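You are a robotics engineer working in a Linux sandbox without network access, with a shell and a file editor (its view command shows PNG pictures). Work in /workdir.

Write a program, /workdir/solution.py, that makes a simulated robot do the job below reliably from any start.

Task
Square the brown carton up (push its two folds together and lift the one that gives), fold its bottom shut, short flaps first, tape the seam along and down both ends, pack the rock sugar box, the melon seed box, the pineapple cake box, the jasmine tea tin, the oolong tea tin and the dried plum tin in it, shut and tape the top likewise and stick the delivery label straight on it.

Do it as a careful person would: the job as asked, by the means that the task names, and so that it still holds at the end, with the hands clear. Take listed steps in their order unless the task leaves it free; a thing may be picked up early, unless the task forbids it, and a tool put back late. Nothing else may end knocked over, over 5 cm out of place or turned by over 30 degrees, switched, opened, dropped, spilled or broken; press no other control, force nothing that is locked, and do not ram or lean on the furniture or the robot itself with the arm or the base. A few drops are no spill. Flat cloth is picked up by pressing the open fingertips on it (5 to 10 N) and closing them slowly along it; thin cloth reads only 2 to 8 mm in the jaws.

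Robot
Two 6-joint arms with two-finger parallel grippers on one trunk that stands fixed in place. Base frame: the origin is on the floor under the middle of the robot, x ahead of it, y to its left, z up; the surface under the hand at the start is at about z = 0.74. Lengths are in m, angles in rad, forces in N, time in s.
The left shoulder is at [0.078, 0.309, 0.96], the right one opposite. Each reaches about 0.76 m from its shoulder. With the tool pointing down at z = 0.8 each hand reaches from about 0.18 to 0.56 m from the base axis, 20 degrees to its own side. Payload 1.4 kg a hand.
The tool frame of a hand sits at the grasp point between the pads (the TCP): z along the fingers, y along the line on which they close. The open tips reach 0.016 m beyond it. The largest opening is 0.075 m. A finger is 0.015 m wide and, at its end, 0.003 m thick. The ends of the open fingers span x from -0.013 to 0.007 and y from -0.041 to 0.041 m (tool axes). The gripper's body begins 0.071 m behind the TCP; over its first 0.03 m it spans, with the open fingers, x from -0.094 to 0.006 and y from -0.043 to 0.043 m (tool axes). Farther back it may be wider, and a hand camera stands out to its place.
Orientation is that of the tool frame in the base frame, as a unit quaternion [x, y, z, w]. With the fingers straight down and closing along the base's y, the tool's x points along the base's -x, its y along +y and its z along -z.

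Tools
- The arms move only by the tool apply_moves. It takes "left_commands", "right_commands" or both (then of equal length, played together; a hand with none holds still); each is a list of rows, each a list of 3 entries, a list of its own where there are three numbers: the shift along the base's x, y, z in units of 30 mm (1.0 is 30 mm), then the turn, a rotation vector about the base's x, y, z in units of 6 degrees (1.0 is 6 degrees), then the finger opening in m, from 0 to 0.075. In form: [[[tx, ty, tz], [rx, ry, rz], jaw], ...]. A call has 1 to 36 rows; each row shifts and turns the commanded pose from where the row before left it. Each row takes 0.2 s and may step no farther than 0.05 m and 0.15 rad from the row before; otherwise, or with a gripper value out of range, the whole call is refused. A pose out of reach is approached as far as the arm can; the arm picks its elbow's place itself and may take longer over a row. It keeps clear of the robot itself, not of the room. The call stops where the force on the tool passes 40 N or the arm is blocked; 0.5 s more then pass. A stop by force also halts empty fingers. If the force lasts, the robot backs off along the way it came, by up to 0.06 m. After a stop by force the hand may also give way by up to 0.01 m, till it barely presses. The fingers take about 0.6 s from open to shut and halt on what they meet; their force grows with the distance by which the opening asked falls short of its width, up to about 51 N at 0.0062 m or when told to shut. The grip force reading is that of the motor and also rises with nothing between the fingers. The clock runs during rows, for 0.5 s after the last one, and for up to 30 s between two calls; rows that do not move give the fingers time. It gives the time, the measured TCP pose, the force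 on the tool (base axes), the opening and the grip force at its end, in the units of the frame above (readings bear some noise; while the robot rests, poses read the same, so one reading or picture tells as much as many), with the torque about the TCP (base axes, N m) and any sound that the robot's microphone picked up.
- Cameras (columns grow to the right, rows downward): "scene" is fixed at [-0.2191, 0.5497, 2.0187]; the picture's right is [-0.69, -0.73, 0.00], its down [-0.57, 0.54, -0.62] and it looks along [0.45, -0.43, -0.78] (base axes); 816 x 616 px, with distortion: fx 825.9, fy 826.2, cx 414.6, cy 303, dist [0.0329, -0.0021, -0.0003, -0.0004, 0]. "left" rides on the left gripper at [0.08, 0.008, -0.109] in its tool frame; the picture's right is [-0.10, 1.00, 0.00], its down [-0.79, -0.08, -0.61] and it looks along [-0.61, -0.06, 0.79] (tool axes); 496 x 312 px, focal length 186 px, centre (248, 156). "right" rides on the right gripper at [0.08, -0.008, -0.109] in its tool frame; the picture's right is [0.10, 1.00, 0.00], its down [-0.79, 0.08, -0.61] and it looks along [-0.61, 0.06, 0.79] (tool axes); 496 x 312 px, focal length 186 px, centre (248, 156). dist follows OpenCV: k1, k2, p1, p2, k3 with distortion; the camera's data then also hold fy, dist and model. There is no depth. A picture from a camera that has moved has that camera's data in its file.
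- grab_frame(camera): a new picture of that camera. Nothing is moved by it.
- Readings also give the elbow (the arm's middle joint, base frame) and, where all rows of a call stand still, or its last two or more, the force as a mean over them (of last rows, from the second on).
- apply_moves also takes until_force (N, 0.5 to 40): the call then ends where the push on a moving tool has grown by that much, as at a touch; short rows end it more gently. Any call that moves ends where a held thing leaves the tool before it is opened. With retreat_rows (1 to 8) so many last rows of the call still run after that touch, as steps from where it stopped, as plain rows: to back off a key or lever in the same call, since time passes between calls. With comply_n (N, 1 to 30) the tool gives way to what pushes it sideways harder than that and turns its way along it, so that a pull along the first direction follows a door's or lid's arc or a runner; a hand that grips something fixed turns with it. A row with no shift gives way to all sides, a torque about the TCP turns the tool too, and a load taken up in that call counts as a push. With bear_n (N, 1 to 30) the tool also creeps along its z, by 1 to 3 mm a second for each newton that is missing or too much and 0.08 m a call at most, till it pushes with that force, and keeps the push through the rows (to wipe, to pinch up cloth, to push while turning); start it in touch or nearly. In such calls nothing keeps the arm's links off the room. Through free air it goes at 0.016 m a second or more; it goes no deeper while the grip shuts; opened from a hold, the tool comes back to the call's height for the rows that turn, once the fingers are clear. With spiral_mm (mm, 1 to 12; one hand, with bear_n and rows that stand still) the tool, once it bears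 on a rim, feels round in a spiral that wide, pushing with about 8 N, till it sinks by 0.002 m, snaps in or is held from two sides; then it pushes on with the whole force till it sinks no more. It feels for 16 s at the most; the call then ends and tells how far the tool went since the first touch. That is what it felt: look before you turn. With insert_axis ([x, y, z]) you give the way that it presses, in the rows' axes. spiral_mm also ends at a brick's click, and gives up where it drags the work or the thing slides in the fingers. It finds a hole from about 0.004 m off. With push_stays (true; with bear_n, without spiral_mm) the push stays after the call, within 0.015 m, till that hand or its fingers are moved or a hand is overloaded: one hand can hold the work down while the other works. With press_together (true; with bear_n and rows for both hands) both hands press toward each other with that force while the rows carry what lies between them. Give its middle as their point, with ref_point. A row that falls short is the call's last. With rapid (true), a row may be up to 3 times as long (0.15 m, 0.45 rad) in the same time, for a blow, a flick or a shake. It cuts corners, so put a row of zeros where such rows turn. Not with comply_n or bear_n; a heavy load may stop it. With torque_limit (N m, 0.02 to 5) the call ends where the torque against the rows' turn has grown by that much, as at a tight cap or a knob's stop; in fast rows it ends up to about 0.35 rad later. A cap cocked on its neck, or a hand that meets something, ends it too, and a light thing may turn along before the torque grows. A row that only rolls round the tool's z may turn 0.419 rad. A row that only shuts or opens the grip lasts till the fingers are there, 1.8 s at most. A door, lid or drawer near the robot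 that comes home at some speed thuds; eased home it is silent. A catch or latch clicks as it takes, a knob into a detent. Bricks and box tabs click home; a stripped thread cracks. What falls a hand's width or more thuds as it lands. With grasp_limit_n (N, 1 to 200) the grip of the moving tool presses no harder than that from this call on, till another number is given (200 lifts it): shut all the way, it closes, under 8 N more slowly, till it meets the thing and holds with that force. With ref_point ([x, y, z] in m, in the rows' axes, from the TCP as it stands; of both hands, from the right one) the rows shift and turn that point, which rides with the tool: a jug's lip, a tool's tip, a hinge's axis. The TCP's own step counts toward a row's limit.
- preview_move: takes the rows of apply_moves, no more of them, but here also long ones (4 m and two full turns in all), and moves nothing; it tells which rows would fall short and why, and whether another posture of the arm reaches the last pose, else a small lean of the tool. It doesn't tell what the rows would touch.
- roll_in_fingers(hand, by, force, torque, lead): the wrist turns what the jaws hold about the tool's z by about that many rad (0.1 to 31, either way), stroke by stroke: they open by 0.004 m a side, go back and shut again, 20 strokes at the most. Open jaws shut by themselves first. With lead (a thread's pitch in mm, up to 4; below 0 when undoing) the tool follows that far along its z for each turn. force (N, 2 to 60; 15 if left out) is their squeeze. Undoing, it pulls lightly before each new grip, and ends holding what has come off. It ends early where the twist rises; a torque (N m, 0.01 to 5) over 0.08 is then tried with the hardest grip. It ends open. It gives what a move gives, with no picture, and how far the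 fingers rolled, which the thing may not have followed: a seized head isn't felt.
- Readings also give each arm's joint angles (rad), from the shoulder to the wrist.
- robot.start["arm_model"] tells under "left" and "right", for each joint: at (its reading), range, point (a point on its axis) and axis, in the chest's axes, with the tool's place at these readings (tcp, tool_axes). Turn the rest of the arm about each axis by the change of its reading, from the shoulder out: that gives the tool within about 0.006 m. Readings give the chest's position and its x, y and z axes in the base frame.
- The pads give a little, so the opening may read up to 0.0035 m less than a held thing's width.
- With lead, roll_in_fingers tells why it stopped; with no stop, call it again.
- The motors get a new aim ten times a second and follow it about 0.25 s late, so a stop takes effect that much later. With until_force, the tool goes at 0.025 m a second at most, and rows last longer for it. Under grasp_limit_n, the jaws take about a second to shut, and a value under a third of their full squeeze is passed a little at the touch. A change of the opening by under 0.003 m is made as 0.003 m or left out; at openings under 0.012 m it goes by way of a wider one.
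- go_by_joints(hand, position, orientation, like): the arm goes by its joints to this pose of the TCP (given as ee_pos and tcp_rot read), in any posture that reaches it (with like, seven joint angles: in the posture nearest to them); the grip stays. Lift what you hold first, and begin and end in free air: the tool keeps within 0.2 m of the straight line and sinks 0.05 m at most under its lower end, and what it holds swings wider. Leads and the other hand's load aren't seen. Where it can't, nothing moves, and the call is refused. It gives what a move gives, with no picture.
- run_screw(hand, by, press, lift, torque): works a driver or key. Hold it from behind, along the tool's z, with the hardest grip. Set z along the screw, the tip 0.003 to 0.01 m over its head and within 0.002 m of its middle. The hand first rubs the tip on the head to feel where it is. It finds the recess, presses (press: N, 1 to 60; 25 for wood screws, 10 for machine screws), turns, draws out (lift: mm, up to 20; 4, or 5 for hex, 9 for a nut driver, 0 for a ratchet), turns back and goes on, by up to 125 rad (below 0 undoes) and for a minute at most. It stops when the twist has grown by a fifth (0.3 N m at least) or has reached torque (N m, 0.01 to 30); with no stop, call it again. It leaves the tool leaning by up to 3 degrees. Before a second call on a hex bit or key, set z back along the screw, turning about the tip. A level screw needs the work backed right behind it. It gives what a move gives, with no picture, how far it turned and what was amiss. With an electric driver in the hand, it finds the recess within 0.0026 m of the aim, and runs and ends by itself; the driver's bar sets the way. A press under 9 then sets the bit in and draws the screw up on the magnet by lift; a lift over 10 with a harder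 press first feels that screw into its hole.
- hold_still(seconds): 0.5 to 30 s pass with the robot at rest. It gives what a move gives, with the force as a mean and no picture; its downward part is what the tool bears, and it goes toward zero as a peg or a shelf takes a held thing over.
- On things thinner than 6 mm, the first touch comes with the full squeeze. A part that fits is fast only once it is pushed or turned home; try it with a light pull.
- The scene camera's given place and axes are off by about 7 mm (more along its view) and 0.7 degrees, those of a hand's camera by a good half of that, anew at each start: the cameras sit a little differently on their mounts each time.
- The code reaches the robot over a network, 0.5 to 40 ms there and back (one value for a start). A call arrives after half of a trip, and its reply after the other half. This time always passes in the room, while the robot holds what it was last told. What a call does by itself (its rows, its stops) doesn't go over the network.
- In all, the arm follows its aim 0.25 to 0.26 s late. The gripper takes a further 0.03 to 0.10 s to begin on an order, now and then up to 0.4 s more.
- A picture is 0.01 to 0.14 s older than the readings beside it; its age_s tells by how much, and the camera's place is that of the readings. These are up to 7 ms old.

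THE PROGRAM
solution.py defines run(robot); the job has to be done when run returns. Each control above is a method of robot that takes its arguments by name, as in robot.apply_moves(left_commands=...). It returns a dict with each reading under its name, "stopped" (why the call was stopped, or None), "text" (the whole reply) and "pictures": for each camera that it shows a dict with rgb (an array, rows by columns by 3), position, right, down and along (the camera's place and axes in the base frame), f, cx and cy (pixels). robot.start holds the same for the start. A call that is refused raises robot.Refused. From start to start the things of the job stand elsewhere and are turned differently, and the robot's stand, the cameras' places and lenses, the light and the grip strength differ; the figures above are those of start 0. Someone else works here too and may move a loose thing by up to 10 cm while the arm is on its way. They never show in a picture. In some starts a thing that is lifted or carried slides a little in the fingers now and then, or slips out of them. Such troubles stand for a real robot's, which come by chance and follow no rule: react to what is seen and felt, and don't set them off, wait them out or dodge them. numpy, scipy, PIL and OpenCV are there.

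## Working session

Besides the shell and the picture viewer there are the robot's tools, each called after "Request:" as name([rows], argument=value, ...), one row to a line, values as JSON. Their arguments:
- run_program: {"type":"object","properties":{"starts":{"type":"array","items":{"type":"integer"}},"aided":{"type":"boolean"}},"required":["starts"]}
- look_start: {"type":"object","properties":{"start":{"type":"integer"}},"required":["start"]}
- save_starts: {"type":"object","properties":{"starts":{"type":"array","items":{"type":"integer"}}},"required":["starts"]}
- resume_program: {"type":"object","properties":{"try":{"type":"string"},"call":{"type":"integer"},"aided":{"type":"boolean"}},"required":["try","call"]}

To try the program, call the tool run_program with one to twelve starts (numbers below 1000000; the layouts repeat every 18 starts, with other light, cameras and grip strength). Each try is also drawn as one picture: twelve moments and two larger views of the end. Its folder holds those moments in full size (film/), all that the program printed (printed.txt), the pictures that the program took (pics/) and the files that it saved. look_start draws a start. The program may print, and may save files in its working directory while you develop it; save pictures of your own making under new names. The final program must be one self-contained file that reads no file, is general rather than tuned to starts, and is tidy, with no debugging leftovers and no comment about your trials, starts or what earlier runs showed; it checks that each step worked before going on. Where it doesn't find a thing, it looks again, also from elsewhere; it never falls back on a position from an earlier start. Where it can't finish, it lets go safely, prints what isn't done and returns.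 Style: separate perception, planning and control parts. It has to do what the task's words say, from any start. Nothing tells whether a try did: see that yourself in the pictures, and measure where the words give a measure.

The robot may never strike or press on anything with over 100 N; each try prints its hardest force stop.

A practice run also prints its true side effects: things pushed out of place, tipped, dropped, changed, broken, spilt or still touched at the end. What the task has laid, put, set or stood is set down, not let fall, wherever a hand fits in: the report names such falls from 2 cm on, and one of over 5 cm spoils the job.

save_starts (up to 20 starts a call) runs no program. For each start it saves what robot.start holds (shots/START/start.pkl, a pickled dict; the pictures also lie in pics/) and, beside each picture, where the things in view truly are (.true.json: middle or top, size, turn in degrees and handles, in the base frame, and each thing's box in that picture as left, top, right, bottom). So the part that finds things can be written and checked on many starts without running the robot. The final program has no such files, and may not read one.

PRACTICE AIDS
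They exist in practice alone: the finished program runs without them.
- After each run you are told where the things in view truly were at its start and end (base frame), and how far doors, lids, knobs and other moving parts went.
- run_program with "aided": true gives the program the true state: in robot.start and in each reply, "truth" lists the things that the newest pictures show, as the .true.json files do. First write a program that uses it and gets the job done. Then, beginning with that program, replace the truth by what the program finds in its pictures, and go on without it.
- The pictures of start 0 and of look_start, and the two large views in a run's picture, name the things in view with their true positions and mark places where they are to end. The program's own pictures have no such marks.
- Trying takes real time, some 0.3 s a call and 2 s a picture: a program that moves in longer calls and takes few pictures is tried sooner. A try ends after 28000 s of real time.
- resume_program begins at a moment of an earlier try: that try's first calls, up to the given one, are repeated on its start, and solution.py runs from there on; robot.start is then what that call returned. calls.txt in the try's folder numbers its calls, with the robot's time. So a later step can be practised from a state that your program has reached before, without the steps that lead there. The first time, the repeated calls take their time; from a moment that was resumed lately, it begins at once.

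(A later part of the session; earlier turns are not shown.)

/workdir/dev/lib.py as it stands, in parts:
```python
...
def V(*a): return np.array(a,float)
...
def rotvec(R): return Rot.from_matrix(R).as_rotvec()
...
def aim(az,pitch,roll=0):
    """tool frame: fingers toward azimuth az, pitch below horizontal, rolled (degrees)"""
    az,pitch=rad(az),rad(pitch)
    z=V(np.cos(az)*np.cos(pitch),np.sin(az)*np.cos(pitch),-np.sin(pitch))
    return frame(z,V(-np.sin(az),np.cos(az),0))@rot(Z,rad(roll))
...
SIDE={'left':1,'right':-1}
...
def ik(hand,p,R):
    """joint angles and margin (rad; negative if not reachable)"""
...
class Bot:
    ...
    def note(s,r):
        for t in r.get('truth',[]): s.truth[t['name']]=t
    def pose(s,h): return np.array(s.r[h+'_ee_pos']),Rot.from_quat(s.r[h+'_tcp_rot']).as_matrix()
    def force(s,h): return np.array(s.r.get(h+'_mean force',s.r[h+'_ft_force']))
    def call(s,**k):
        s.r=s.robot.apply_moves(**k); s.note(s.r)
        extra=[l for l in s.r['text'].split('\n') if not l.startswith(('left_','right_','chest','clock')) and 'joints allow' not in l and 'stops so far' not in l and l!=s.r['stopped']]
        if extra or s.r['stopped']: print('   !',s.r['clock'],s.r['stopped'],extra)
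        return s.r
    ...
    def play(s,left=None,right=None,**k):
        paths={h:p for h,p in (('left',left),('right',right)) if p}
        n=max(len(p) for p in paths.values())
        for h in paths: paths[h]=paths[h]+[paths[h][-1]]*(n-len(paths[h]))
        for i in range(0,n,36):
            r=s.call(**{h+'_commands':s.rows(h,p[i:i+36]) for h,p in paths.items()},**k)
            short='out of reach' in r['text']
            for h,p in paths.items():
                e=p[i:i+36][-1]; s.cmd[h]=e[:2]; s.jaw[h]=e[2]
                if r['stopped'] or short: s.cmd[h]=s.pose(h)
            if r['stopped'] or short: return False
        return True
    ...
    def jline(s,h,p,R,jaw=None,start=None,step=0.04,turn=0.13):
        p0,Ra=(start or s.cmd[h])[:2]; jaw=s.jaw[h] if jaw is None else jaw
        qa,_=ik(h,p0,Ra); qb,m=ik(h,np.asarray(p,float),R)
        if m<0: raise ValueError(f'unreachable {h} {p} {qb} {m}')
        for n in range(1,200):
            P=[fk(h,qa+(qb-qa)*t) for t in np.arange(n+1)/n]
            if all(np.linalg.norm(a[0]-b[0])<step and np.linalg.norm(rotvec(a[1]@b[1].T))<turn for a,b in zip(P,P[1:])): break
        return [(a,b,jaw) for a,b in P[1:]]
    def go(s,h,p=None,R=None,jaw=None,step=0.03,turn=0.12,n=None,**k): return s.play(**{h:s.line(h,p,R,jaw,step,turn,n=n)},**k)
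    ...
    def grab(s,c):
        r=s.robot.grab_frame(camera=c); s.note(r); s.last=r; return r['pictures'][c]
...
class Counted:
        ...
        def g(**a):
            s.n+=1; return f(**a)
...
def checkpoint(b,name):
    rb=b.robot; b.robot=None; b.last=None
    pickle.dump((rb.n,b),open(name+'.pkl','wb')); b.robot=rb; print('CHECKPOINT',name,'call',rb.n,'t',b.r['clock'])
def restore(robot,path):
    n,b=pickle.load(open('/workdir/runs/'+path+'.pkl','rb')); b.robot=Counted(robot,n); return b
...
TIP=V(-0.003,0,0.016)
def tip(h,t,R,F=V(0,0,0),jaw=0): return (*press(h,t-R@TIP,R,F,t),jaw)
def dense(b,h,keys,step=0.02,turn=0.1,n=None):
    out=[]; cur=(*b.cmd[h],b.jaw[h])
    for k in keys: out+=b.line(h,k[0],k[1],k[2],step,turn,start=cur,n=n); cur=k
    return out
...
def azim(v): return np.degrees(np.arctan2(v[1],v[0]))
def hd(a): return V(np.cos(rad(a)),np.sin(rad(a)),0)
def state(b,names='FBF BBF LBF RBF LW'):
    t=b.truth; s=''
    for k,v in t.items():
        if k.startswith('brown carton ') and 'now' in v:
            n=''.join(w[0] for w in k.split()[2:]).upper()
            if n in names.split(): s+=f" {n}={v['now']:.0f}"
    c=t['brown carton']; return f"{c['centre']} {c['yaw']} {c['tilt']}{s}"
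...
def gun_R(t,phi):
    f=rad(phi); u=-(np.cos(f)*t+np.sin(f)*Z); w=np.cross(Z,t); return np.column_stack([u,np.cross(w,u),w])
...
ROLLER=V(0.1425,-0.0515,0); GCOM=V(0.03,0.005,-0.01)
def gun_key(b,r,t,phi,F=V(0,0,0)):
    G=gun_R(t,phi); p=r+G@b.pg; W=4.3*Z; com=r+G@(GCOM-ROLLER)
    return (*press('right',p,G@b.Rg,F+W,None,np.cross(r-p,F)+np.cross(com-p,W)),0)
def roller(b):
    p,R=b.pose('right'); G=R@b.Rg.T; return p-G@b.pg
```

View /workdir/v/a.png

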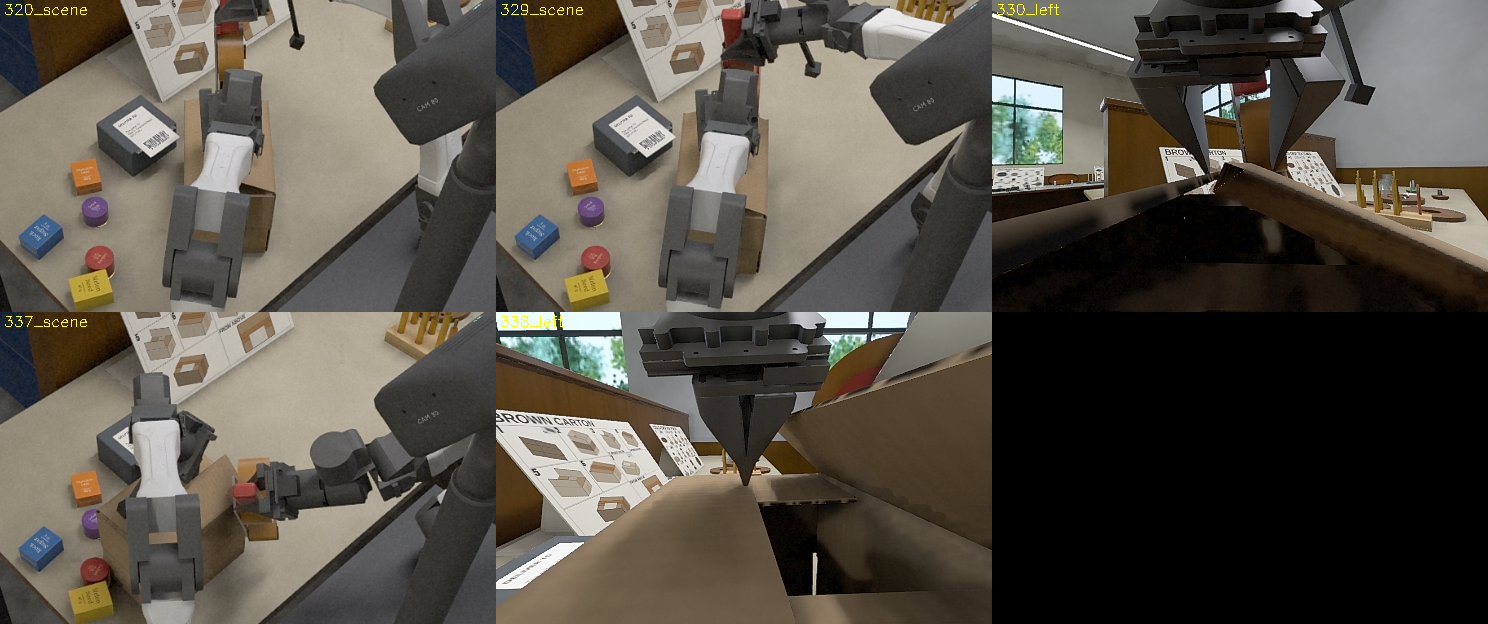

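```bash
cd /workdir; cat > solution.py <<'E'
import sys; sys.path.insert(0,'/workdir/dev')
from lib import *
def run(robot):
    b=Bot(Counted(robot)); h='left'; b.call=lambda **k:(setattr(b,'r',b.robot.apply_moves(**k)),b.r)[1]
    b.play(right=b.jline('right',V(0.3,-0.42,1.0),aim(0,70),0.075))
    S=V(0.42,-0.12,0.75)
    for pitch,steps,n,mode in ((42,1,16,'F'),(42,1,4,'F'),(42,4,4,'F'),(42,10,2,'F'),(42,10,2,'P'),(42,1,20,'P'),(62,10,2,'F'),(62,1,20,'F')):
        R=aim(-50,pitch)
        b.play(left=b.jline(h,*tip(h,S+0.03*Z,R))); b.play(left=dense(b,h,[tip(h,S,R)],n=3))
        for k in range(1,steps+1):
            F=20*k/steps
            key=tip(h,S,R,-F*Z) if mode=='F' else tip(h,S-F*0.007*Z,R)
            path=dense(b,h,[key],n=n) if steps>1 or n>4 else dense(b,h,[tip(h,S,R,-10*Z)],n=4)
            c0=b.cmd[h]; ok=b.play(left=path)
            if not ok:
                import re; i=int(re.search(r'row (\d+)',b.r['stopped']).group(1))-1; p,Rc,_=path[i]
                print(pitch,steps,n,mode,'STOP k',k,'row',i+1,'offset',np.linalg.norm(p-(S-R@TIP)).round(3),'ang',np.linalg.norm(rotvec(Rc@R.T)).round(2),'dq',(ik(h,p,Rc)[0]-ik(h,S-R@TIP,R)[0]).round(2),b.r['stopped'][28:60]); break
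        else: print(pitch,steps,n,mode,'ok',b.force(h),np.linalg.norm(b.cmd[h][0]-b.pose(h)[0]).round(3))
        b.play(left=dense(b,h,[tip(h,S+0.03*Z,R)]))
E
```

```text
(no output)
```

Request:
run_program(starts=[0], aided=true)

```text
start 0: the program ran to its end; ended at 69 s after 54 calls; force stops 2, the hardest at 44 N; side effects: none; picture: runs/036_start0/film.png
truly, at the start (base frame, m): brown carton middle [0.411, -0.158, 0.742], turned -86.0 degrees; rock sugar box middle [0.603, 0.145, 0.758], turned 8.0 degrees; brown carton inside top [0.366, -0.162, 0.818], turned -86.0 degrees; melon seed box middle [0.45, 0.15, 0.759], turned 157.0 degrees; pineapple cake box middle [0.66, -0.007, 0.755], turned -118.0 degrees; jasmine tea tin middle [0.34, 0.171, 0.76], turned -101.0 degrees; oolong tea tin middle [0.47, 0.046, 0.76], turned 104.0 degrees; dried plum tin middle [0.544, 0.015, 0.757], turned -81.0 degrees; delivery label middle [0.629, -0.14, 0.815], turned -90.0 degrees; brown carton front bottom flap middle [0.322, -0.165, 0.742], turned to 0.0 degrees (shut 90.0, open 0.0); brown carton left bottom flap middle [0.324, -0.13, 0.748], turned to 0.0 degrees (shut 90.0, open 0.0); brown carton back bottom flap middle [0.333, -0.314, 0.751], turned to 0.0 degrees (shut 90.0, open 0.0); brown carton left wall middle [0.408, -0.123, 0.748], turned to 2.0 degrees (shut 90.0, open 0.0); brown carton back wall middle [0.422, -0.308, 0.751], turned to 178.0 degrees (shut 90.0, open 0.0); brown carton front top flap middle [0.5, -0.152, 0.742], turned to 0.0 degrees (shut 90.0, open 0.0); brown carton left top flap middle [0.493, -0.117, 0.748], turned to 0.0 degrees (shut 90.0, open 0.0)
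truly, at the end (base frame, m): brown carton middle [0.426, -0.178, 0.742], turned -88.0 degrees; rock sugar box middle [0.603, 0.145, 0.758], turned 8.0 degrees; brown carton inside top [0.381, -0.18, 0.818], turned -88.0 degrees; melon seed box middle [0.45, 0.15, 0.759], turned 157.0 degrees; pineapple cake box middle [0.66, -0.007, 0.755], turned -118.0 degrees; jasmine tea tin middle [0.34, 0.171, 0.76], turned -101.0 degrees; oolong tea tin middle [0.47, 0.046, 0.76], turned 104.0 degrees; dried plum tin middle [0.544, 0.015, 0.757], turned -81.0 degrees; delivery label middle [0.629, -0.14, 0.815], turned -90.0 degrees; brown carton left wall middle [0.424, -0.143, 0.748], turned to 2.0 degrees (shut 90.0, open 0.0); brown carton left bottom flap middle [0.34, -0.146, 0.748], turned to 0.0 degrees (shut 90.0, open 0.0); brown carton left top flap middle [0.509, -0.14, 0.748], turned to 0.0 degrees (shut 90.0, open 0.0); brown carton front bottom flap middle [0.337, -0.181, 0.742], turned to 0.1 degrees (shut 90.0, open 0.0); brown carton front top flap middle [0.514, -0.175, 0.742], turned to 0.1 degrees (shut 90.0, open 0.0); brown carton back wall middle [0.431, -0.328, 0.751], turned to 178.0 degrees (shut 90.0, open 0.0); brown carton back bottom flap middle [0.342, -0.331, 0.751], turned to 0.0 degrees (shut 90.0, open 0.0)
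truly, parts that move: brown carton front bottom flap turns from 90 (shut) to 0 (open) degrees: 0 at the start, 0 to 0.1 on the way, 0.1 at the end; brown carton left bottom flap turns from 90 (shut) to 0 (open) degrees: 0 at the start, 0 to 0 on the way, 0 at the end; brown carton back bottom flap turns from 90 (shut) to 0 (open) degrees: 0 at the start, 0 to 0 on the way, 0 at the end; brown carton left wall turns from 90 (shut) to 0 (open) degrees: 2 at the start, 2 to 2 on the way, 2 at the end; brown carton back wall turns from 90 (shut) to 0 (open) degrees: 178 at the start, 178 to 178 on the way, 178 at the end; brown carton front top flap turns from 90 (shut) to 0 (open) degrees: 0 at the start, 0 to 0.1 on the way, 0.1 at the end; brown carton left top flap turns from 90 (shut) to 0 (open) degrees: 0 at the start, 0 to 0 on the way, 0 at the end; brown carton back top flap turns from 90 (shut) to 0 (open) degrees: 0 at the start, 0 to 0 on the way, 0 at the end
42 1 16 F STOP k 1 row 16 offset 0.181 ang 0.54 dq [ 0.    0.13  0.08  0.33  0.   -0.  ] ): the arm was blocked (hand on 
42 1 4 F STOP k 1 row 4 offset 0.093 ang 0.27 dq [ 0.    0.07  0.04  0.16  0.   -0.  ] : the arm was blocked (hand on s
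42 4 4 F STOP k 2 row 4 offset 0.093 ang 0.27 dq [ 0.    0.07  0.04  0.16  0.   -0.  ] : the arm was blocked (hand on s
42 10 2 F STOP k 5 row 2 offset 0.093 ang 0.27 dq [ 0.    0.07  0.04  0.16  0.   -0.  ] : the arm was blocked (hand on s
42 10 2 P STOP k 8 row 2 offset 0.112 ang 0.0 dq [ 0.    0.34 -0.11 -0.24  0.    0.  ] : the force on the tool passed i
42 1 20 P STOP k 1 row 15 offset 0.105 ang 0.0 dq [ 0.    0.32 -0.1  -0.22  0.    0.  ] ): the force on the tool passed 
62 10 2 F ok [-0.8  1.  23.6] 0.127
62 1 20 F ok [-1.2  1.2 24.7] 0.127
```

```bash
cd /workdir; cat > solution.py <<'E'
import sys; sys.path.insert(0,'/workdir/dev')
from lib import *
def run(robot):
    b=Bot(Counted(robot)); h='left'; b.call=lambda **k:(setattr(b,'r',b.robot.apply_moves(**k)),b.r)[1]
    b.play(right=b.jline('right',V(0.3,-0.42,1.0),aim(0,70),0.075))
    S=V(0.42,-0.12,0.75)
    for pitch,k,S in ((36,0,S),(42,0,S),(42,0.25,S),(48,0,S),(54,0,S),(60,0,S),(60,-0.2,S),(42,0,V(0.36,-0.1,0.75))):
        R=aim(-50,pitch)
        b.play(left=b.jline(h,*tip(h,S+0.03*Z,R))); b.play(left=dense(b,h,[tip(h,S,R),tip(h,S,R,5*(-Z+k*hd(-50)))],n=3)); L=[]
        for F in range(6,27):
            key=tip(h,S,R,F*(-Z+k*hd(-50)))
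            ok=b.play(left=dense(b,h,[key],n=1))
            if not ok: break
            p,Rm=b.pose(h); d=key[0]-p
            L.append(f"F{F} d={np.linalg.norm(d):.3f} dz={d@Rm[:,2]:.3f} dx={d@Rm[:,0]:.3f} a={np.linalg.norm(rotvec(key[1]@Rm.T)):.2f} f={b.force(h)}")
        print(pitch,k,L[-1:],(b.r['stopped'] or '')[28:50])
        b.play(left=dense(b,h,[tip(h,S+0.03*Z,R)]))
E
```

```text
(no output)
```

Request:
run_program(starts=[0])

```text
start 0: the program ran to its end; ended at 97 s after 109 calls; force stops 0; side effects: none; picture: runs/037_start0/film.png
truly, at the start (base frame, m): brown carton middle [0.411, -0.158, 0.742], turned -86.0 degrees; rock sugar box middle [0.603, 0.145, 0.758], turned 8.0 degrees; brown carton inside top [0.366, -0.162, 0.818], turned -86.0 degrees; melon seed box middle [0.45, 0.15, 0.759], turned 157.0 degrees; pineapple cake box middle [0.66, -0.007, 0.755], turned -118.0 degrees; jasmine tea tin middle [0.34, 0.171, 0.76], turned -101.0 degrees; oolong tea tin middle [0.47, 0.046, 0.76], turned 104.0 degrees; dried plum tin middle [0.544, 0.015, 0.757], turned -81.0 degrees; delivery label middle [0.629, -0.14, 0.815], turned -90.0 degrees; brown carton front bottom flap middle [0.322, -0.165, 0.742], turned to 0.0 degrees (shut 90.0, open 0.0); brown carton left bottom flap middle [0.324, -0.13, 0.748], turned to 0.0 degrees (shut 90.0, open 0.0); brown carton back bottom flap middle [0.333, -0.314, 0.751], turned to 0.0 degrees (shut 90.0, open 0.0); brown carton left wall middle [0.408, -0.123, 0.748], turned to 2.0 degrees (shut 90.0, open 0.0); brown carton back wall middle [0.422, -0.308, 0.751], turned to 178.0 degrees (shut 90.0, open 0.0); brown carton front top flap middle [0.5, -0.152,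 0.742], turned to 0.0 degrees (shut 90.0, open 0.0); brown carton left top flap middle [0.493, -0.117, 0.748], turned to 0.0 degrees (shut 90.0, open 0.0)
truly, at the end (base frame, m): brown carton middle [0.434, -0.189, 0.742], turned -88.0 degrees; rock sugar box middle [0.603, 0.145, 0.758], turned 8.0 degrees; brown carton inside top [0.39, -0.19, 0.818], turned -88.0 degrees; melon seed box middle [0.45, 0.15, 0.759], turned 157.0 degrees; pineapple cake box middle [0.66, -0.007, 0.755], turned -118.0 degrees; jasmine tea tin middle [0.34, 0.171, 0.76], turned -101.0 degrees; oolong tea tin middle [0.47, 0.046, 0.76], turned 104.0 degrees; dried plum tin middle [0.544, 0.015, 0.757], turned -81.0 degrees; delivery label middle [0.629, -0.14, 0.815], turned -90.0 degrees; brown carton left bottom flap middle [0.348, -0.157, 0.748], turned to 0.3 degrees (shut 90.0, open 0.0); brown carton left wall middle [0.433, -0.154, 0.748], turned to 2.0 degrees (shut 90.0, open 0.0); brown carton front bottom flap middle [0.345, -0.192, 0.742], turned to 0.0 degrees (shut 90.0, open 0.0); brown carton left top flap middle [0.518, -0.151, 0.748], turned to 0.0 degrees (shut 90.0, open 0.0); brown carton front top flap middle [0.523, -0.186, 0.742], turned to 0.1 degrees (shut 90.0, open 0.0); brown carton back bottom flap middle [0.351, -0.342, 0.751], turned to 0.0 degrees (shut 90.0, open 0.0); brown carton back wall middle [0.439, -0.338, 0.751], turned to 178.0 degrees (shut 90.0, open 0.0)
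truly, parts that move: brown carton front bottom flap turns from 90 (shut) to 0 (open) degrees: 0 at the start, 0 to 0.1 on the way, 0 at the end; brown carton left bottom flap turns from 90 (shut) to 0 (open) degrees: 0 at the start, 0 to 0.3 on the way, 0.3 at the end; brown carton back bottom flap turns from 90 (shut) to 0 (open) degrees: 0 at the start, 0 to 0 on the way, 0 at the end; brown carton left wall turns from 90 (shut) to 0 (open) degrees: 2 at the start, 2 to 2 on the way, 2 at the end; brown carton back wall turns from 90 (shut) to 0 (open) degrees: 178 at the start, 178 to 178 on the way, 178 at the end; brown carton front top flap turns from 90 (shut) to 0 (open) degrees: 0 at the start, 0 to 0.1 on the way, 0.1 at the end; brown carton left top flap turns from 90 (shut) to 0 (open) degrees: 0 at the start, 0 to 0 on the way, 0 at the end; brown carton back top flap turns from 90 (shut) to 0 (open) degrees: 0 at the start, 0 to 0 on the way, 0 at the end
36 0 ['F9 d=0.098 dz=-0.015 dx=0.097 a=0.29 f=[ 0.4  0.1 10.9]'] : the arm was blocked 
42 0 ['F9 d=0.093 dz=-0.007 dx=0.092 a=0.26 f=[ 0.5  0.6 11. ]'] : the arm was blocked 
42 0.25 ['F11 d=0.091 dz=-0.007 dx=0.090 a=0.26 f=[-0.1  1.  10. ]'] : the arm was blocked 
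48 0 ['F18 d=0.145 dz=0.003 dx=0.145 a=0.39 f=[-4.2  4.1 25. ]'] : the arm was blocked 
54 0 ['F19 d=0.136 dz=0.018 dx=0.135 a=0.37 f=[-3.3  2.6 25.5]'] : the arm was blocked 
60 0 ['F22 d=0.136 dz=0.034 dx=0.132 a=0.37 f=[-1.7  3.7 27.3]'] : the arm was blocked 
60 -0.2 ['F17 d=0.135 dz=0.025 dx=0.133 a=0.39 f=[-0.4  0.1 24.3]'] : the arm was blocked 
42 0 ['F11 d=0.100 dz=-0.016 dx=0.098 a=0.31 f=[-0.2 -0.5 13.4]'] : the arm was blocked
```

```bash
cd /workdir
python3 - <<'E'
s=open('dev/lib.py').read()
s=s.replace("            if r['stopped'] or short: return False","            if r['stopped'] and 'as was asked' not in r['stopped']:\n                for h in SIDE: s.cmd[h]=s.pose(h)\n            if r['stopped'] or short: return False")
s=s.replace("if extra or s.r['stopped']: print('   !',s.r['clock'],s.r['stopped'],extra)","if extra or s.r['stopped']: print('   !',(s.r['stopped'] or '')[:70],*extra)")
open('dev/lib.py','w').write(s)
s=open('solution.py').read()
s=open('runs/035_start0/solution.py').read()
s=s.replace("S=M+0.076*f+0.01*t; R=aim(azim(e),42)","S=M+0.076*f+0.045*t; R=aim(azim(e),52)").replace("aim(azim(e),35)","aim(azim(e),42)")
s=s.replace("tip(h,S+z*Z,R,-F*Z,jaw=j)","tip(h,S+z*Z,R,-F*(Z-0.12*e),jaw=j)").replace("(0,10,.05)","(0,11,.05)")
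s=s.replace("    h='right'\n    def st","    h='right'; print(np.linalg.norm(b.cmd['left'][0]-b.pose('left')[0])); C=C+0.008*Z\n    def st")
s=s.replace("st(-0.1245,-0.05,100,2,0)\n","st(-0.1245,-0.05,100,2.5,0)\n").replace("st(-0.122,0.02,95,0,0); st(-0.10,0.018,90,0,0)","st(-0.124,0.022,95,0,0); st(-0.095,0.02,90,0,0)").replace("st(-0.10,0.011,85,0,6)","st(-0.095,0.011,85,0,6)")
open('solution.py','w').write(s)
E
```

```text
(no output)
```

Request:
resume_program(try="030_start0", call=241, aided=true)

```text
start 0: the program ran to its end; ended at 469 s after 45 calls; force stops 0; side effects: tea carton back bottom is still touched; tp gun is still touched; picture: runs/038_start0/film.png
truly, at the start (base frame, m): brown carton middle [0.411, -0.158, 0.742], turned -86.0 degrees; rock sugar box middle [0.603, 0.145, 0.758], turned 8.0 degrees; brown carton inside top [0.366, -0.162, 0.818], turned -86.0 degrees; melon seed box middle [0.45, 0.15, 0.759], turned 157.0 degrees; pineapple cake box middle [0.66, -0.007, 0.755], turned -118.0 degrees; jasmine tea tin middle [0.34, 0.171, 0.76], turned -101.0 degrees; oolong tea tin middle [0.47, 0.046, 0.76], turned 104.0 degrees; dried plum tin middle [0.544, 0.015, 0.757], turned -81.0 degrees; delivery label middle [0.629, -0.14, 0.815], turned -90.0 degrees; brown carton front bottom flap middle [0.322, -0.165, 0.742], turned to 0.0 degrees (shut 90.0, open 0.0); brown carton left bottom flap middle [0.324, -0.13, 0.748], turned to 0.0 degrees (shut 90.0, open 0.0); brown carton back bottom flap middle [0.333, -0.314, 0.751], turned to 0.0 degrees (shut 90.0, open 0.0); brown carton left wall middle [0.408, -0.123, 0.748], turned to 2.0 degrees (shut 90.0, open 0.0); brown carton back wall middle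 [0.422, -0.308, 0.751], turned to 178.0 degrees (shut 90.0, open 0.0); brown carton front top flap middle [0.5, -0.152, 0.742], turned to 0.0 degrees (shut 90.0, open 0.0); brown carton left top flap middle [0.493, -0.117, 0.748], turned to 0.0 degrees (shut 90.0, open 0.0)
truly, at the end (base frame, m): brown carton middle [0.374, -0.222, 0.866], turned -44.0 degrees; rock sugar box middle [0.603, 0.145, 0.758], turned 8.0 degrees; brown carton inside top [0.427, -0.166, 0.911], turned -44.0 degrees; melon seed box middle [0.449, 0.151, 0.759], turned 155.0 degrees; pineapple cake box middle [0.66, -0.007, 0.755], turned -118.0 degrees; jasmine tea tin middle [0.34, 0.171, 0.76], turned -101.0 degrees; oolong tea tin middle [0.482, 0.103, 0.76], turned 111.0 degrees; dried plum tin middle [0.58, 0.035, 0.757], turned -88.0 degrees; delivery label middle [0.629, -0.14, 0.815], turned -90.0 degrees; brown carton back bottom flap middle [0.455, -0.14, 0.919], turned to 87.8 degrees (shut 90.0, open 0.0); red tape gun middle [0.318, -0.076, 1.075], turned -51.0 degrees; brown carton back wall middle [0.482, -0.112, 0.866], turned to 90.7 degrees (shut 90.0, open 0.0); brown carton left bottom flap middle [0.374, -0.116, 0.911], turned to 93.9 degrees (shut 90.0, open 0.0); brown carton left wall middle [0.347, -0.09, 0.866], turned to 89.3 degrees (shut 90.0, open 0.0); brown carton front bottom flap middle [0.401, -0.194, 0.917], turned to 90.3 degrees (shut 90.0, open 0.0); brown carton right bottom flap middle [0.482, -0.218, 0.913], turned to 90.0 degrees (shut 90.0, open 0.0)
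truly, parts that move: brown carton front bottom flap turns from 90 (shut) to 0 (open) degrees: 0 at the start, 0 to 90.4 on the way, 90.3 at the end; brown carton left bottom flap turns from 90 (shut) to 0 (open) degrees: 0 at the start, 0 to 94 on the way, 93.9 at the end; brown carton back bottom flap turns from 90 (shut) to 0 (open) degrees: 0 at the start, 0 to 90.4 on the way, 87.8 at the end; brown carton left wall turns from 90 (shut) to 0 (open) degrees: 2 at the start, 2 to 90.7 on the way, 89.3 at the end; brown carton back wall turns from 90 (shut) to 0 (open) degrees: 178 at the start, 89.3 to 178 on the way, 90.7 at the end; brown carton front top flap turns from 90 (shut) to 0 (open) degrees: 0 at the start, 0 to 0 on the way, 0 at the end; brown carton left top flap turns from 90 (shut) to 0 (open) degrees: 0 at the start, 0 to 0.2 on the way, 0.2 at the end; brown carton right bottom flap turns from 90 (shut) to 0 (open) degrees: 85.3 at the start, 85.3 to 91.4 on the way, 90 at the end
[0.375, -0.22, 0.866] -44.0 90 FBF=43 LBF=94 BBF=41 LW=89 RBF=87
   ! stopped in row 2 (right hand): the force on the tool changed by as muc
[-0.1924  0.0301 -0.0058]
[-3.2  2.5 14.3] [0.374, -0.222, 0.866] -44.0 90 FBF=90 LBF=94 BBF=90 LW=89 RBF=90
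{'name': 'red tape gun', 'centre': [0.584, -0.322, 1.006], 'size': [0.307, 0.125, 0.058], 'yaw': 149.0, 'tilt': 87, 'foot_top_z': [0.842, 1.169], 'handles': [[0.587, -0.319, 1.101]]} [-0.0076  0.0002 -0.0026]
CHECKPOINT a call 268 t 448.9
0.08092756321566323
-0.135 -0.050 100: r -0.140 -0.051 F -0.6 0.8 [0.374, -0.222, 0.866] -44.0 90 FBF=90 BBF=90
-0.124 -0.050 100: r -0.130 -0.050 F -3.1 1.0 [0.374, -0.222, 0.866] -44.0 90 FBF=90 BBF=90
-0.124 0.000 100: r -0.128 -0.005 F -1.9 0.1 [0.374, -0.222, 0.866] -44.0 90 FBF=90 BBF=90
-0.124 0.022 95: r -0.129 0.017 F 0.4 0.0 [0.374, -0.222, 0.866] -44.0 90 FBF=90 BBF=90
-0.095 0.020 90: r -0.099 0.019 F -1.1 0.2 [0.374, -0.222, 0.866] -44.0 90 FBF=90 BBF=90
-0.095 0.011 85: r -0.094 0.005 F -0.5 7.0 [0.375, -0.222, 0.866] -44.0 90 FBF=90 BBF=90
   !  heard: rip
-0.050 0.011 80: r -0.043 0.005 F -1.8 7.5 [0.375, -0.222, 0.866] -44.0 90 FBF=90 BBF=90
CHECKPOINT b call 278 t 459.2
[0.375, -0.222, 0.866] -44.0 90 FBF=90 LBF=94 BBF=90 LW=89 RBF=91
   !  heard: snap
0.030 0.011 70: r 0.035 0.006 F -0.2 5.4 [0.374, -0.222, 0.866] -44.0 90 FBF=90 BBF=90
0.100 0.011 55: r 0.102 0.006 F 0.8 7.5 [0.374, -0.222, 0.866] -44.0 90 FBF=90 BBF=88
CHECKPOINT c call 286 t 468.6
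```

```bash
cd /workdir; python3 dev/mont.py $(ls runs/038_start0/pics/*.png | tail -4) -c 2 -k 230,120,726,432 -g 1.5
```

```text
(no output)
```

View /workdir/v/a.png

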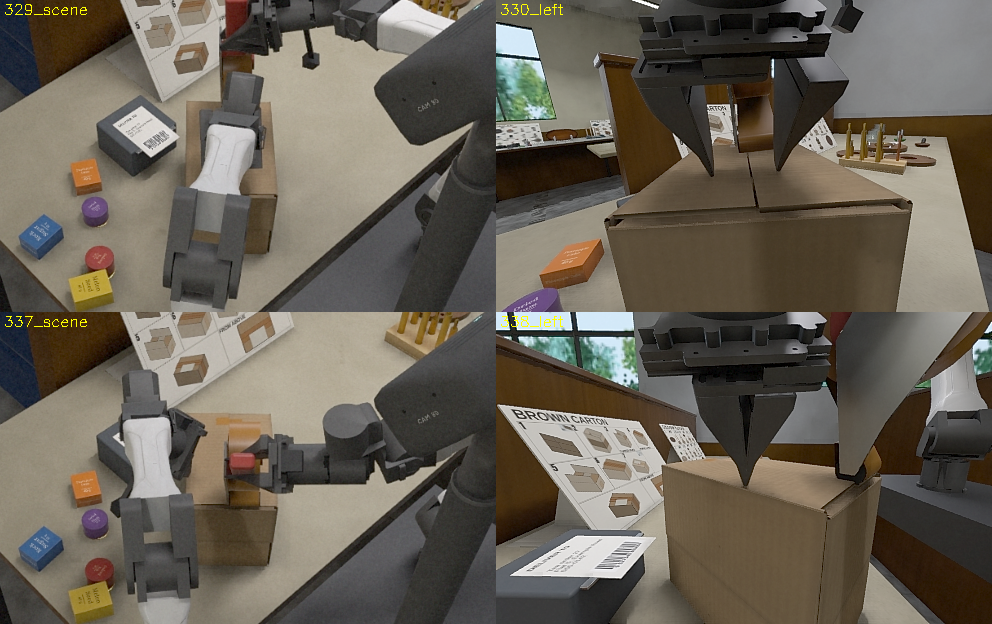

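```bash
cd /workdir; python3 - <<'E'
import cv2,numpy as np
a=cv2.imread('runs/038_start0/pics/337_scene.png')[200:340,390:530]; a=cv2.resize(a,None,fx=4.5,fy=4.5,interpolation=cv2.INTER_CUBIC)
b=cv2.imread('runs/038_start0/pics/338_left.png')[::-1,::-1][90:230,270:410]; b=cv2.resize(b,None,fx=4.5,fy=4.5,interpolation=cv2.INTER_CUBIC)
cv2.imwrite('v/a.png',(255*(np.hstack([a,b])/255.)**0.7).astype(np.uint8))
E
tail -22 runs/038_start0/calls.txt | cut -c1-150
```

```text
265 444.4 s apply_moves
266 448.2 s apply_moves
267 448.2 s grab_frame
268 448.9 s apply_moves
269 450.2 s apply_moves
270 451.5 s apply_moves
271 453.2 s apply_moves
272 454.5 s apply_moves
273 455.8 s apply_moves
274 457.1 s apply_moves
275 458.4 s apply_moves
276 458.4 s grab_frame
277 458.4 s grab_frame
278 459.2 s apply_moves
279 460.6 s apply_moves
280 461.5 s apply_moves
281 465.2 s apply_moves
282 466.5 s apply_moves
283 467.9 s apply_moves
284 467.9 s grab_frame
285 467.9 s grab_frame
286 468.6 s apply_moves
```

View /workdir/v/a.png

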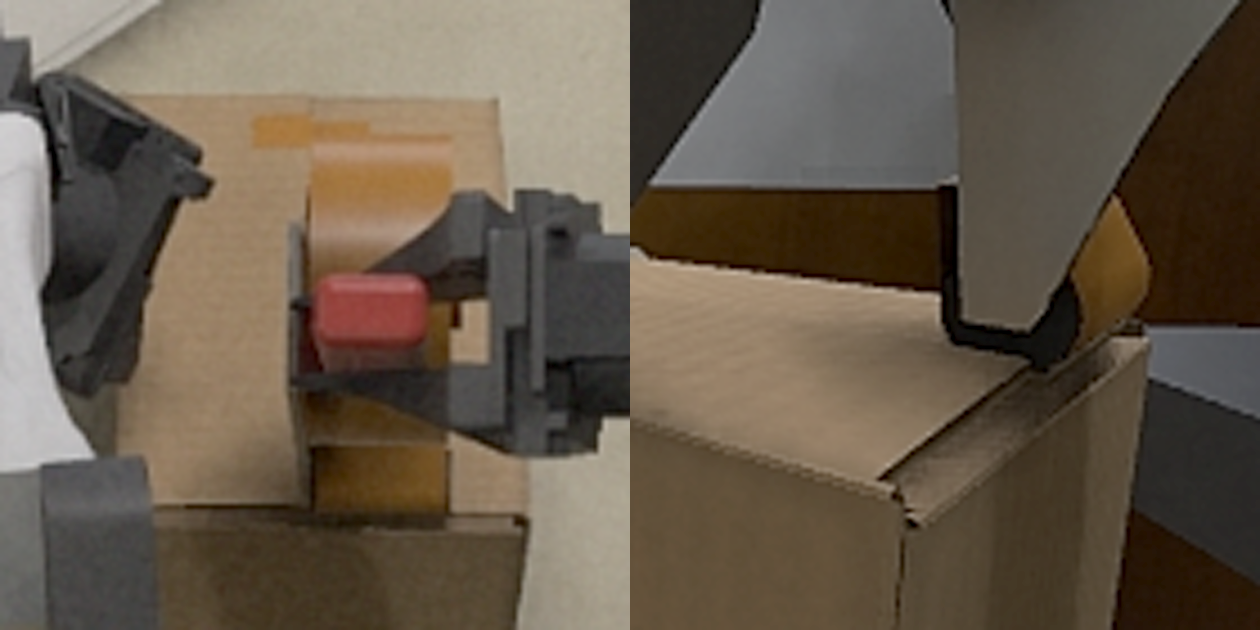

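```bash
cd /workdir; cat >> dev/lib.py <<'E'
def stepper(b):
    h='right'; C=b.C; t=b.t; w=np.cross(Z,t)
    def st(x,z,phi,Ft,Fz,pic=0,n=4,y=0):
        b.call=lambda **k:(setattr(b,'r',b.robot.apply_moves(**k)),b.note(b.r),b.r)[2]
        b.play(right=dense(b,h,[gun_key(b,C+x*t+z*Z+y*w,t,phi,Ft*t-Fz*Z)],n=n)); del b.call
        r=roller(b)-C; F=b.force(h)+4.3*Z; G=b.pose(h)[1]@b.Rg.T; a=np.degrees(rotvec(G@gun_R(t,phi).T))
        s=' '.join(l for l in b.r['text'].split('\n') if 'heard' in l)+(b.r['stopped'] or '')
        if pic:
            b.grab('scene'); b.grab('left'); g=b.truth['red tape gun']; d=V(*g['centre'])-(roller(b)-G@ROLLER); d2=V(*g['handles'][0])-(roller(b)+G@(V(-0.094,-0.017,0)-ROLLER))
            s+=f' true-read c {d@t:.3f} {d@w:.3f} {d[2]:.3f} h {d2@t:.3f} {d2@w:.3f} {d2[2]:.3f}'
        print(f'{x*1e3:.0f} {z*1e3:.0f} {phi}: r {r@t*1e3:.0f} {r@w*1e3:.0f} {r[2]*1e3:.0f} a {a@t:.0f} {a@w:.0f} {a[2]:.0f} F {F@t:.1f} {F@w:.1f} {F[2]:.1f}',state(b,'FBF BBF').split(']')[1],s)
    return st
E
cat > solution.py <<'E'
import sys; sys.path.insert(0,'/workdir/dev')
from lib import *
def run(robot):
    b=restore(robot,'038_start0/a'); C=b.C; t=b.t; st=stepper(b); e=-t; f=np.cross(Z,e); print(C)
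    st(-0.135,-0.05,100,0,0); st(-0.128,-0.05,100,4,0); st(-0.128,-0.025,100,4,0); st(-0.128,0,100,4,0,1)
    st(-0.128,0.028,95,0,0); st(-0.10,0.025,90,0,0); st(-0.10,0.013,85,0,6)
    st(-0.075,0.013,80,1,7); st(-0.05,0.013,80,1,7,1)
    b.go('left',*b.pose('left'),n=4); b.go('left',b.cmd['left'][0]+0.05*Z+0.03*t)
    R=aim(azim(e)-45,45); S=C+0.066*f+0.02*t
    b.play(left=dense(b,'left',[tip('left',S+0.04*Z,R),tip('left',S,R,-7*Z)],n=8))
    checkpoint(b,'a')
    for x in (-0.025,0,0.025,0.05,0.075): st(x,0.013,75,1,7)
    st(0.1,0.013,60,1,7,1); b.go('right',n=1); checkpoint(b,'b')
E
```

```text
(no output)
```

Request:
resume_program(try="038_start0", call=268, aided=true)

```text
start 0: the program ran to its end; ended at 476 s after 25 calls; force stops 0; side effects: tea carton back bottom is still touched; tp gun is still touched; picture: runs/039_start0/film.png
truly, at the start (base frame, m): brown carton middle [0.411, -0.158, 0.742], turned -86.0 degrees; rock sugar box middle [0.603, 0.145, 0.758], turned 8.0 degrees; brown carton inside top [0.366, -0.162, 0.818], turned -86.0 degrees; melon seed box middle [0.45, 0.15, 0.759], turned 157.0 degrees; pineapple cake box middle [0.66, -0.007, 0.755], turned -118.0 degrees; jasmine tea tin middle [0.34, 0.171, 0.76], turned -101.0 degrees; oolong tea tin middle [0.47, 0.046, 0.76], turned 104.0 degrees; dried plum tin middle [0.544, 0.015, 0.757], turned -81.0 degrees; delivery label middle [0.629, -0.14, 0.815], turned -90.0 degrees; brown carton front bottom flap middle [0.322, -0.165, 0.742], turned to 0.0 degrees (shut 90.0, open 0.0); brown carton left bottom flap middle [0.324, -0.13, 0.748], turned to 0.0 degrees (shut 90.0, open 0.0); brown carton back bottom flap middle [0.333, -0.314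, 0.751], turned to 0.0 degrees (shut 90.0, open 0.0); brown carton left wall middle [0.408, -0.123, 0.748], turned to 2.0 degrees (shut 90.0, open 0.0); brown carton back wall middle [0.422, -0.308, 0.751], turned to 178.0 degrees (shut 90.0, open 0.0); brown carton front top flap middle [0.5, -0.152, 0.742], turned to 0.0 degrees (shut 90.0, open 0.0); brown carton left top flap middle [0.493, -0.117, 0.748], turned to 0.0 degrees (shut 90.0, open 0.0)
truly, at the end (base frame, m): brown carton middle [0.374, -0.222, 0.866], turned -44.0 degrees; rock sugar box middle [0.603, 0.145, 0.758], turned 8.0 degrees; brown carton inside top [0.427, -0.166, 0.911], turned -44.0 degrees; melon seed box middle [0.449, 0.151, 0.759], turned 155.0 degrees; pineapple cake box middle [0.66, -0.007, 0.755], turned -118.0 degrees; jasmine tea tin middle [0.34, 0.171, 0.76], turned -101.0 degrees; oolong tea tin middle [0.482, 0.103, 0.76], turned 111.0 degrees; dried plum tin middle [0.58, 0.035, 0.757], turned -88.0 degrees; delivery label middle [0.629, -0.14, 0.815], turned -90.0 degrees; brown carton back bottom flap middle [0.455, -0.14, 0.917], turned to 90.3 degrees (shut 90.0, open 0.0); red tape gun middle [0.329, -0.08, 1.078], turned -49.0 degrees; brown carton back wall middle [0.482, -0.112, 0.866], turned to 90.7 degrees (shut 90.0, open 0.0); brown carton left bottom flap middle [0.374, -0.116, 0.911], turned to 93.8 degrees (shut 90.0, open 0.0); brown carton left wall middle [0.347, -0.09, 0.866], turned to 89.3 degrees (shut 90.0, open 0.0); brown carton front bottom flap middle [0.401, -0.194, 0.917], turned to 90.3 degrees (shut 90.0, open 0.0); brown carton back top flap middle [0.482, -0.112, 0.778], turned to 0.4 degrees (shut 90.0, open 0.0)
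truly, parts that move: brown carton front bottom flap turns from 90 (shut) to 0 (open) degrees: 0 at the start, 0 to 90.4 on the way, 90.3 at the end; brown carton left bottom flap turns from 90 (shut) to 0 (open) degrees: 0 at the start, 0 to 94 on the way, 93.8 at the end; brown carton back bottom flap turns from 90 (shut) to 0 (open) degrees: 0 at the start, 0 to 90.4 on the way, 90.3 at the end; brown carton left wall turns from 90 (shut) to 0 (open) degrees: 2 at the start, 2 to 90.7 on the way, 89.3 at the end; brown carton back wall turns from 90 (shut) to 0 (open) degrees: 178 at the start, 89.3 to 178 on the way, 90.7 at the end; brown carton front top flap turns from 90 (shut) to 0 (open) degrees: 0 at the start, 0 to 0 on the way, 0 at the end; brown carton left top flap turns from 90 (shut) to 0 (open) degrees: 0 at the start, 0 to 0.2 on the way, 0.2 at the end; brown carton right bottom flap turns from 90 (shut) to 0 (open) degrees: 85.3 at the start, 85.3 to 90.5 on the way, 90.5 at the end
[ 0.4278 -0.1653  0.919 ]
-135 -50 100: r -139 -2 -52 a -0 1 0 F -0.8 -0.6 0.5  -44.0 90 FBF=90 BBF=90 
-128 -50 100: r -129 -1 -51 a -0 -0 1 F -4.2 0.0 0.0  -44.0 90 FBF=90 BBF=90 heard: rip
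-128 -25 100: r -129 -2 -31 a -0 0 1 F -2.7 1.1 -1.0  -44.0 90 FBF=90 BBF=90 heard: rip
-128 0 100: r -129 -2 -7 a -0 0 1 F -3.6 0.4 -0.8  -44.0 90 FBF=90 BBF=90 heard: rip true-read c 0.001 0.005 -0.004 h 0.000 -0.000 -0.005
-128 28 95: r -133 -4 23 a -0 0 0 F 0.6 0.4 -0.4  -44.0 90 FBF=90 BBF=90 
-100 25 90: r -103 -4 25 a -0 1 0 F -2.4 -1.1 1.1  -44.0 90 FBF=90 BBF=90 
-100 13 85: r -98 0 13 a 0 -0 -0 F -0.4 -0.2 6.7  -44.0 90 FBF=90 BBF=90 heard: rip
-75 13 80: r -73 -4 13 a -1 -0 0 F -0.2 -0.7 6.5  -44.0 90 FBF=90 BBF=90 heard: rip
-50 13 80: r -50 -5 13 a -1 0 0 F -1.1 0.2 6.1  -44.0 90 FBF=90 BBF=90 heard: rip true-read c 0.003 0.007 -0.003 h 0.002 0.001 -0.003
CHECKPOINT a call 284 t 466.9
-25 13 75: r -23 -4 13 a -0 -1 0 F -1.1 -0.5 7.2  -44.0 90 FBF=90 BBF=90 heard: rip
0 13 75: r -3 -5 13 a -1 0 0 F -0.9 0.4 7.2  -44.0 90 FBF=90 BBF=90 heard: rip
25 13 75: r 23 -4 13 a -0 0 0 F -1.2 0.1 7.8  -44.0 90 FBF=90 BBF=90 heard: rip
50 13 75: r 49 -5 13 a -1 -0 0 F -1.2 -0.3 6.8  -44.0 90 FBF=90 BBF=90 heard: rip
75 13 75: r 74 -5 13 a -1 0 0 F -0.9 -0.1 5.6  -44.0 90 FBF=90 BBF=90 heard: rip
100 13 60: r 105 -5 13 a -1 -1 0 F 0.3 -0.4 6.4  -44.0 90 FBF=90 BBF=90 heard: rip true-read c 0.002 0.010 -0.003 h 0.002 0.004 -0.004
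CHECKPOINT b call 293 t 475.5
```

```bash
cd /workdir; python3 dev/mont.py $(ls runs/039_start0/pics/*.png | tail -4) -c 2 -k 230,120,726,432 -g 1.5
```

```text
(no output)
```

View /workdir/v/a.png

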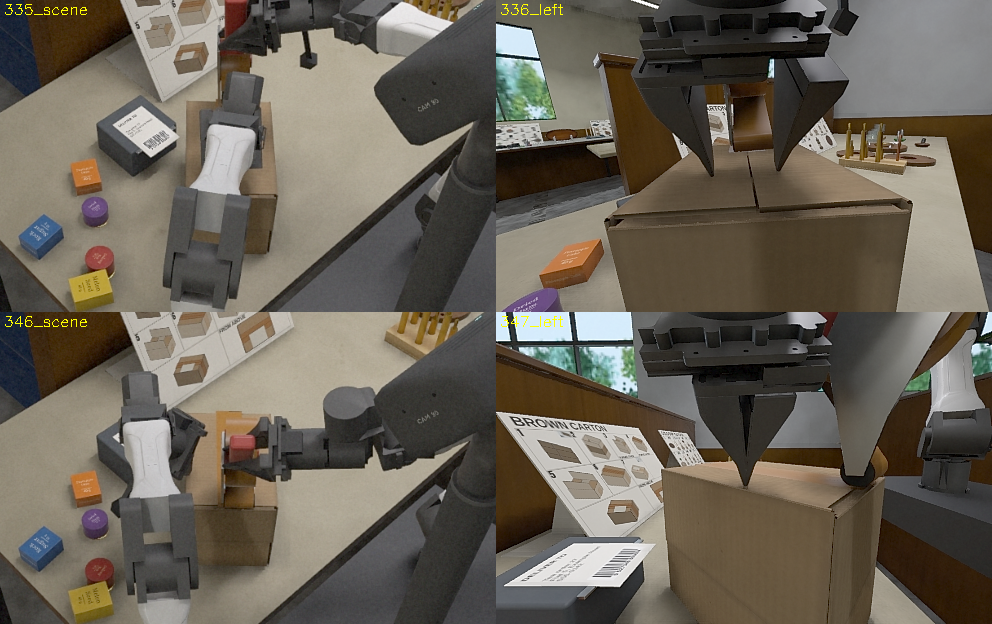

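```bash
cd /workdir
cat > solution.py <<'E'
import sys; sys.path.insert(0,'/workdir/dev')
from lib import *
def run(robot):
    b=restore(robot,'039_start0/b'); C=b.C; t=b.t; st=stepper(b); e=-t; f=np.cross(Z,e)
    R=aim(azim(e)-45,45); S=C+0.066*f+0.02*t
    st(0.108,0.016,50,0,1,y=-0.005); st(0.135,0.016,45,0,0,y=-0.005); st(0.135,-0.008,45,0,0,y=-0.005)
    b.play(left=dense(b,'left',[tip('left',S,R,-8*Z+1.5*t)],n=3))
    st(0.123,-0.008,45,-4,0,y=-0.005); st(0.123,-0.03,45,-4,0,y=-0.005); st(0.123,-0.052,45,-4,0,1,y=-0.005)
    b.go('right',n=1); checkpoint(b,'a')
    for phi in (55,65,72,80): st(0.123,-0.052,phi,-4,0,phi==80,y=-0.005)
    st(0.15,-0.052,70,0,0); st(0.17,0.03,70,0,0,1,n=8)
    b.go('right',n=1); checkpoint(b,'b')
E
```

```text
(no output)
```

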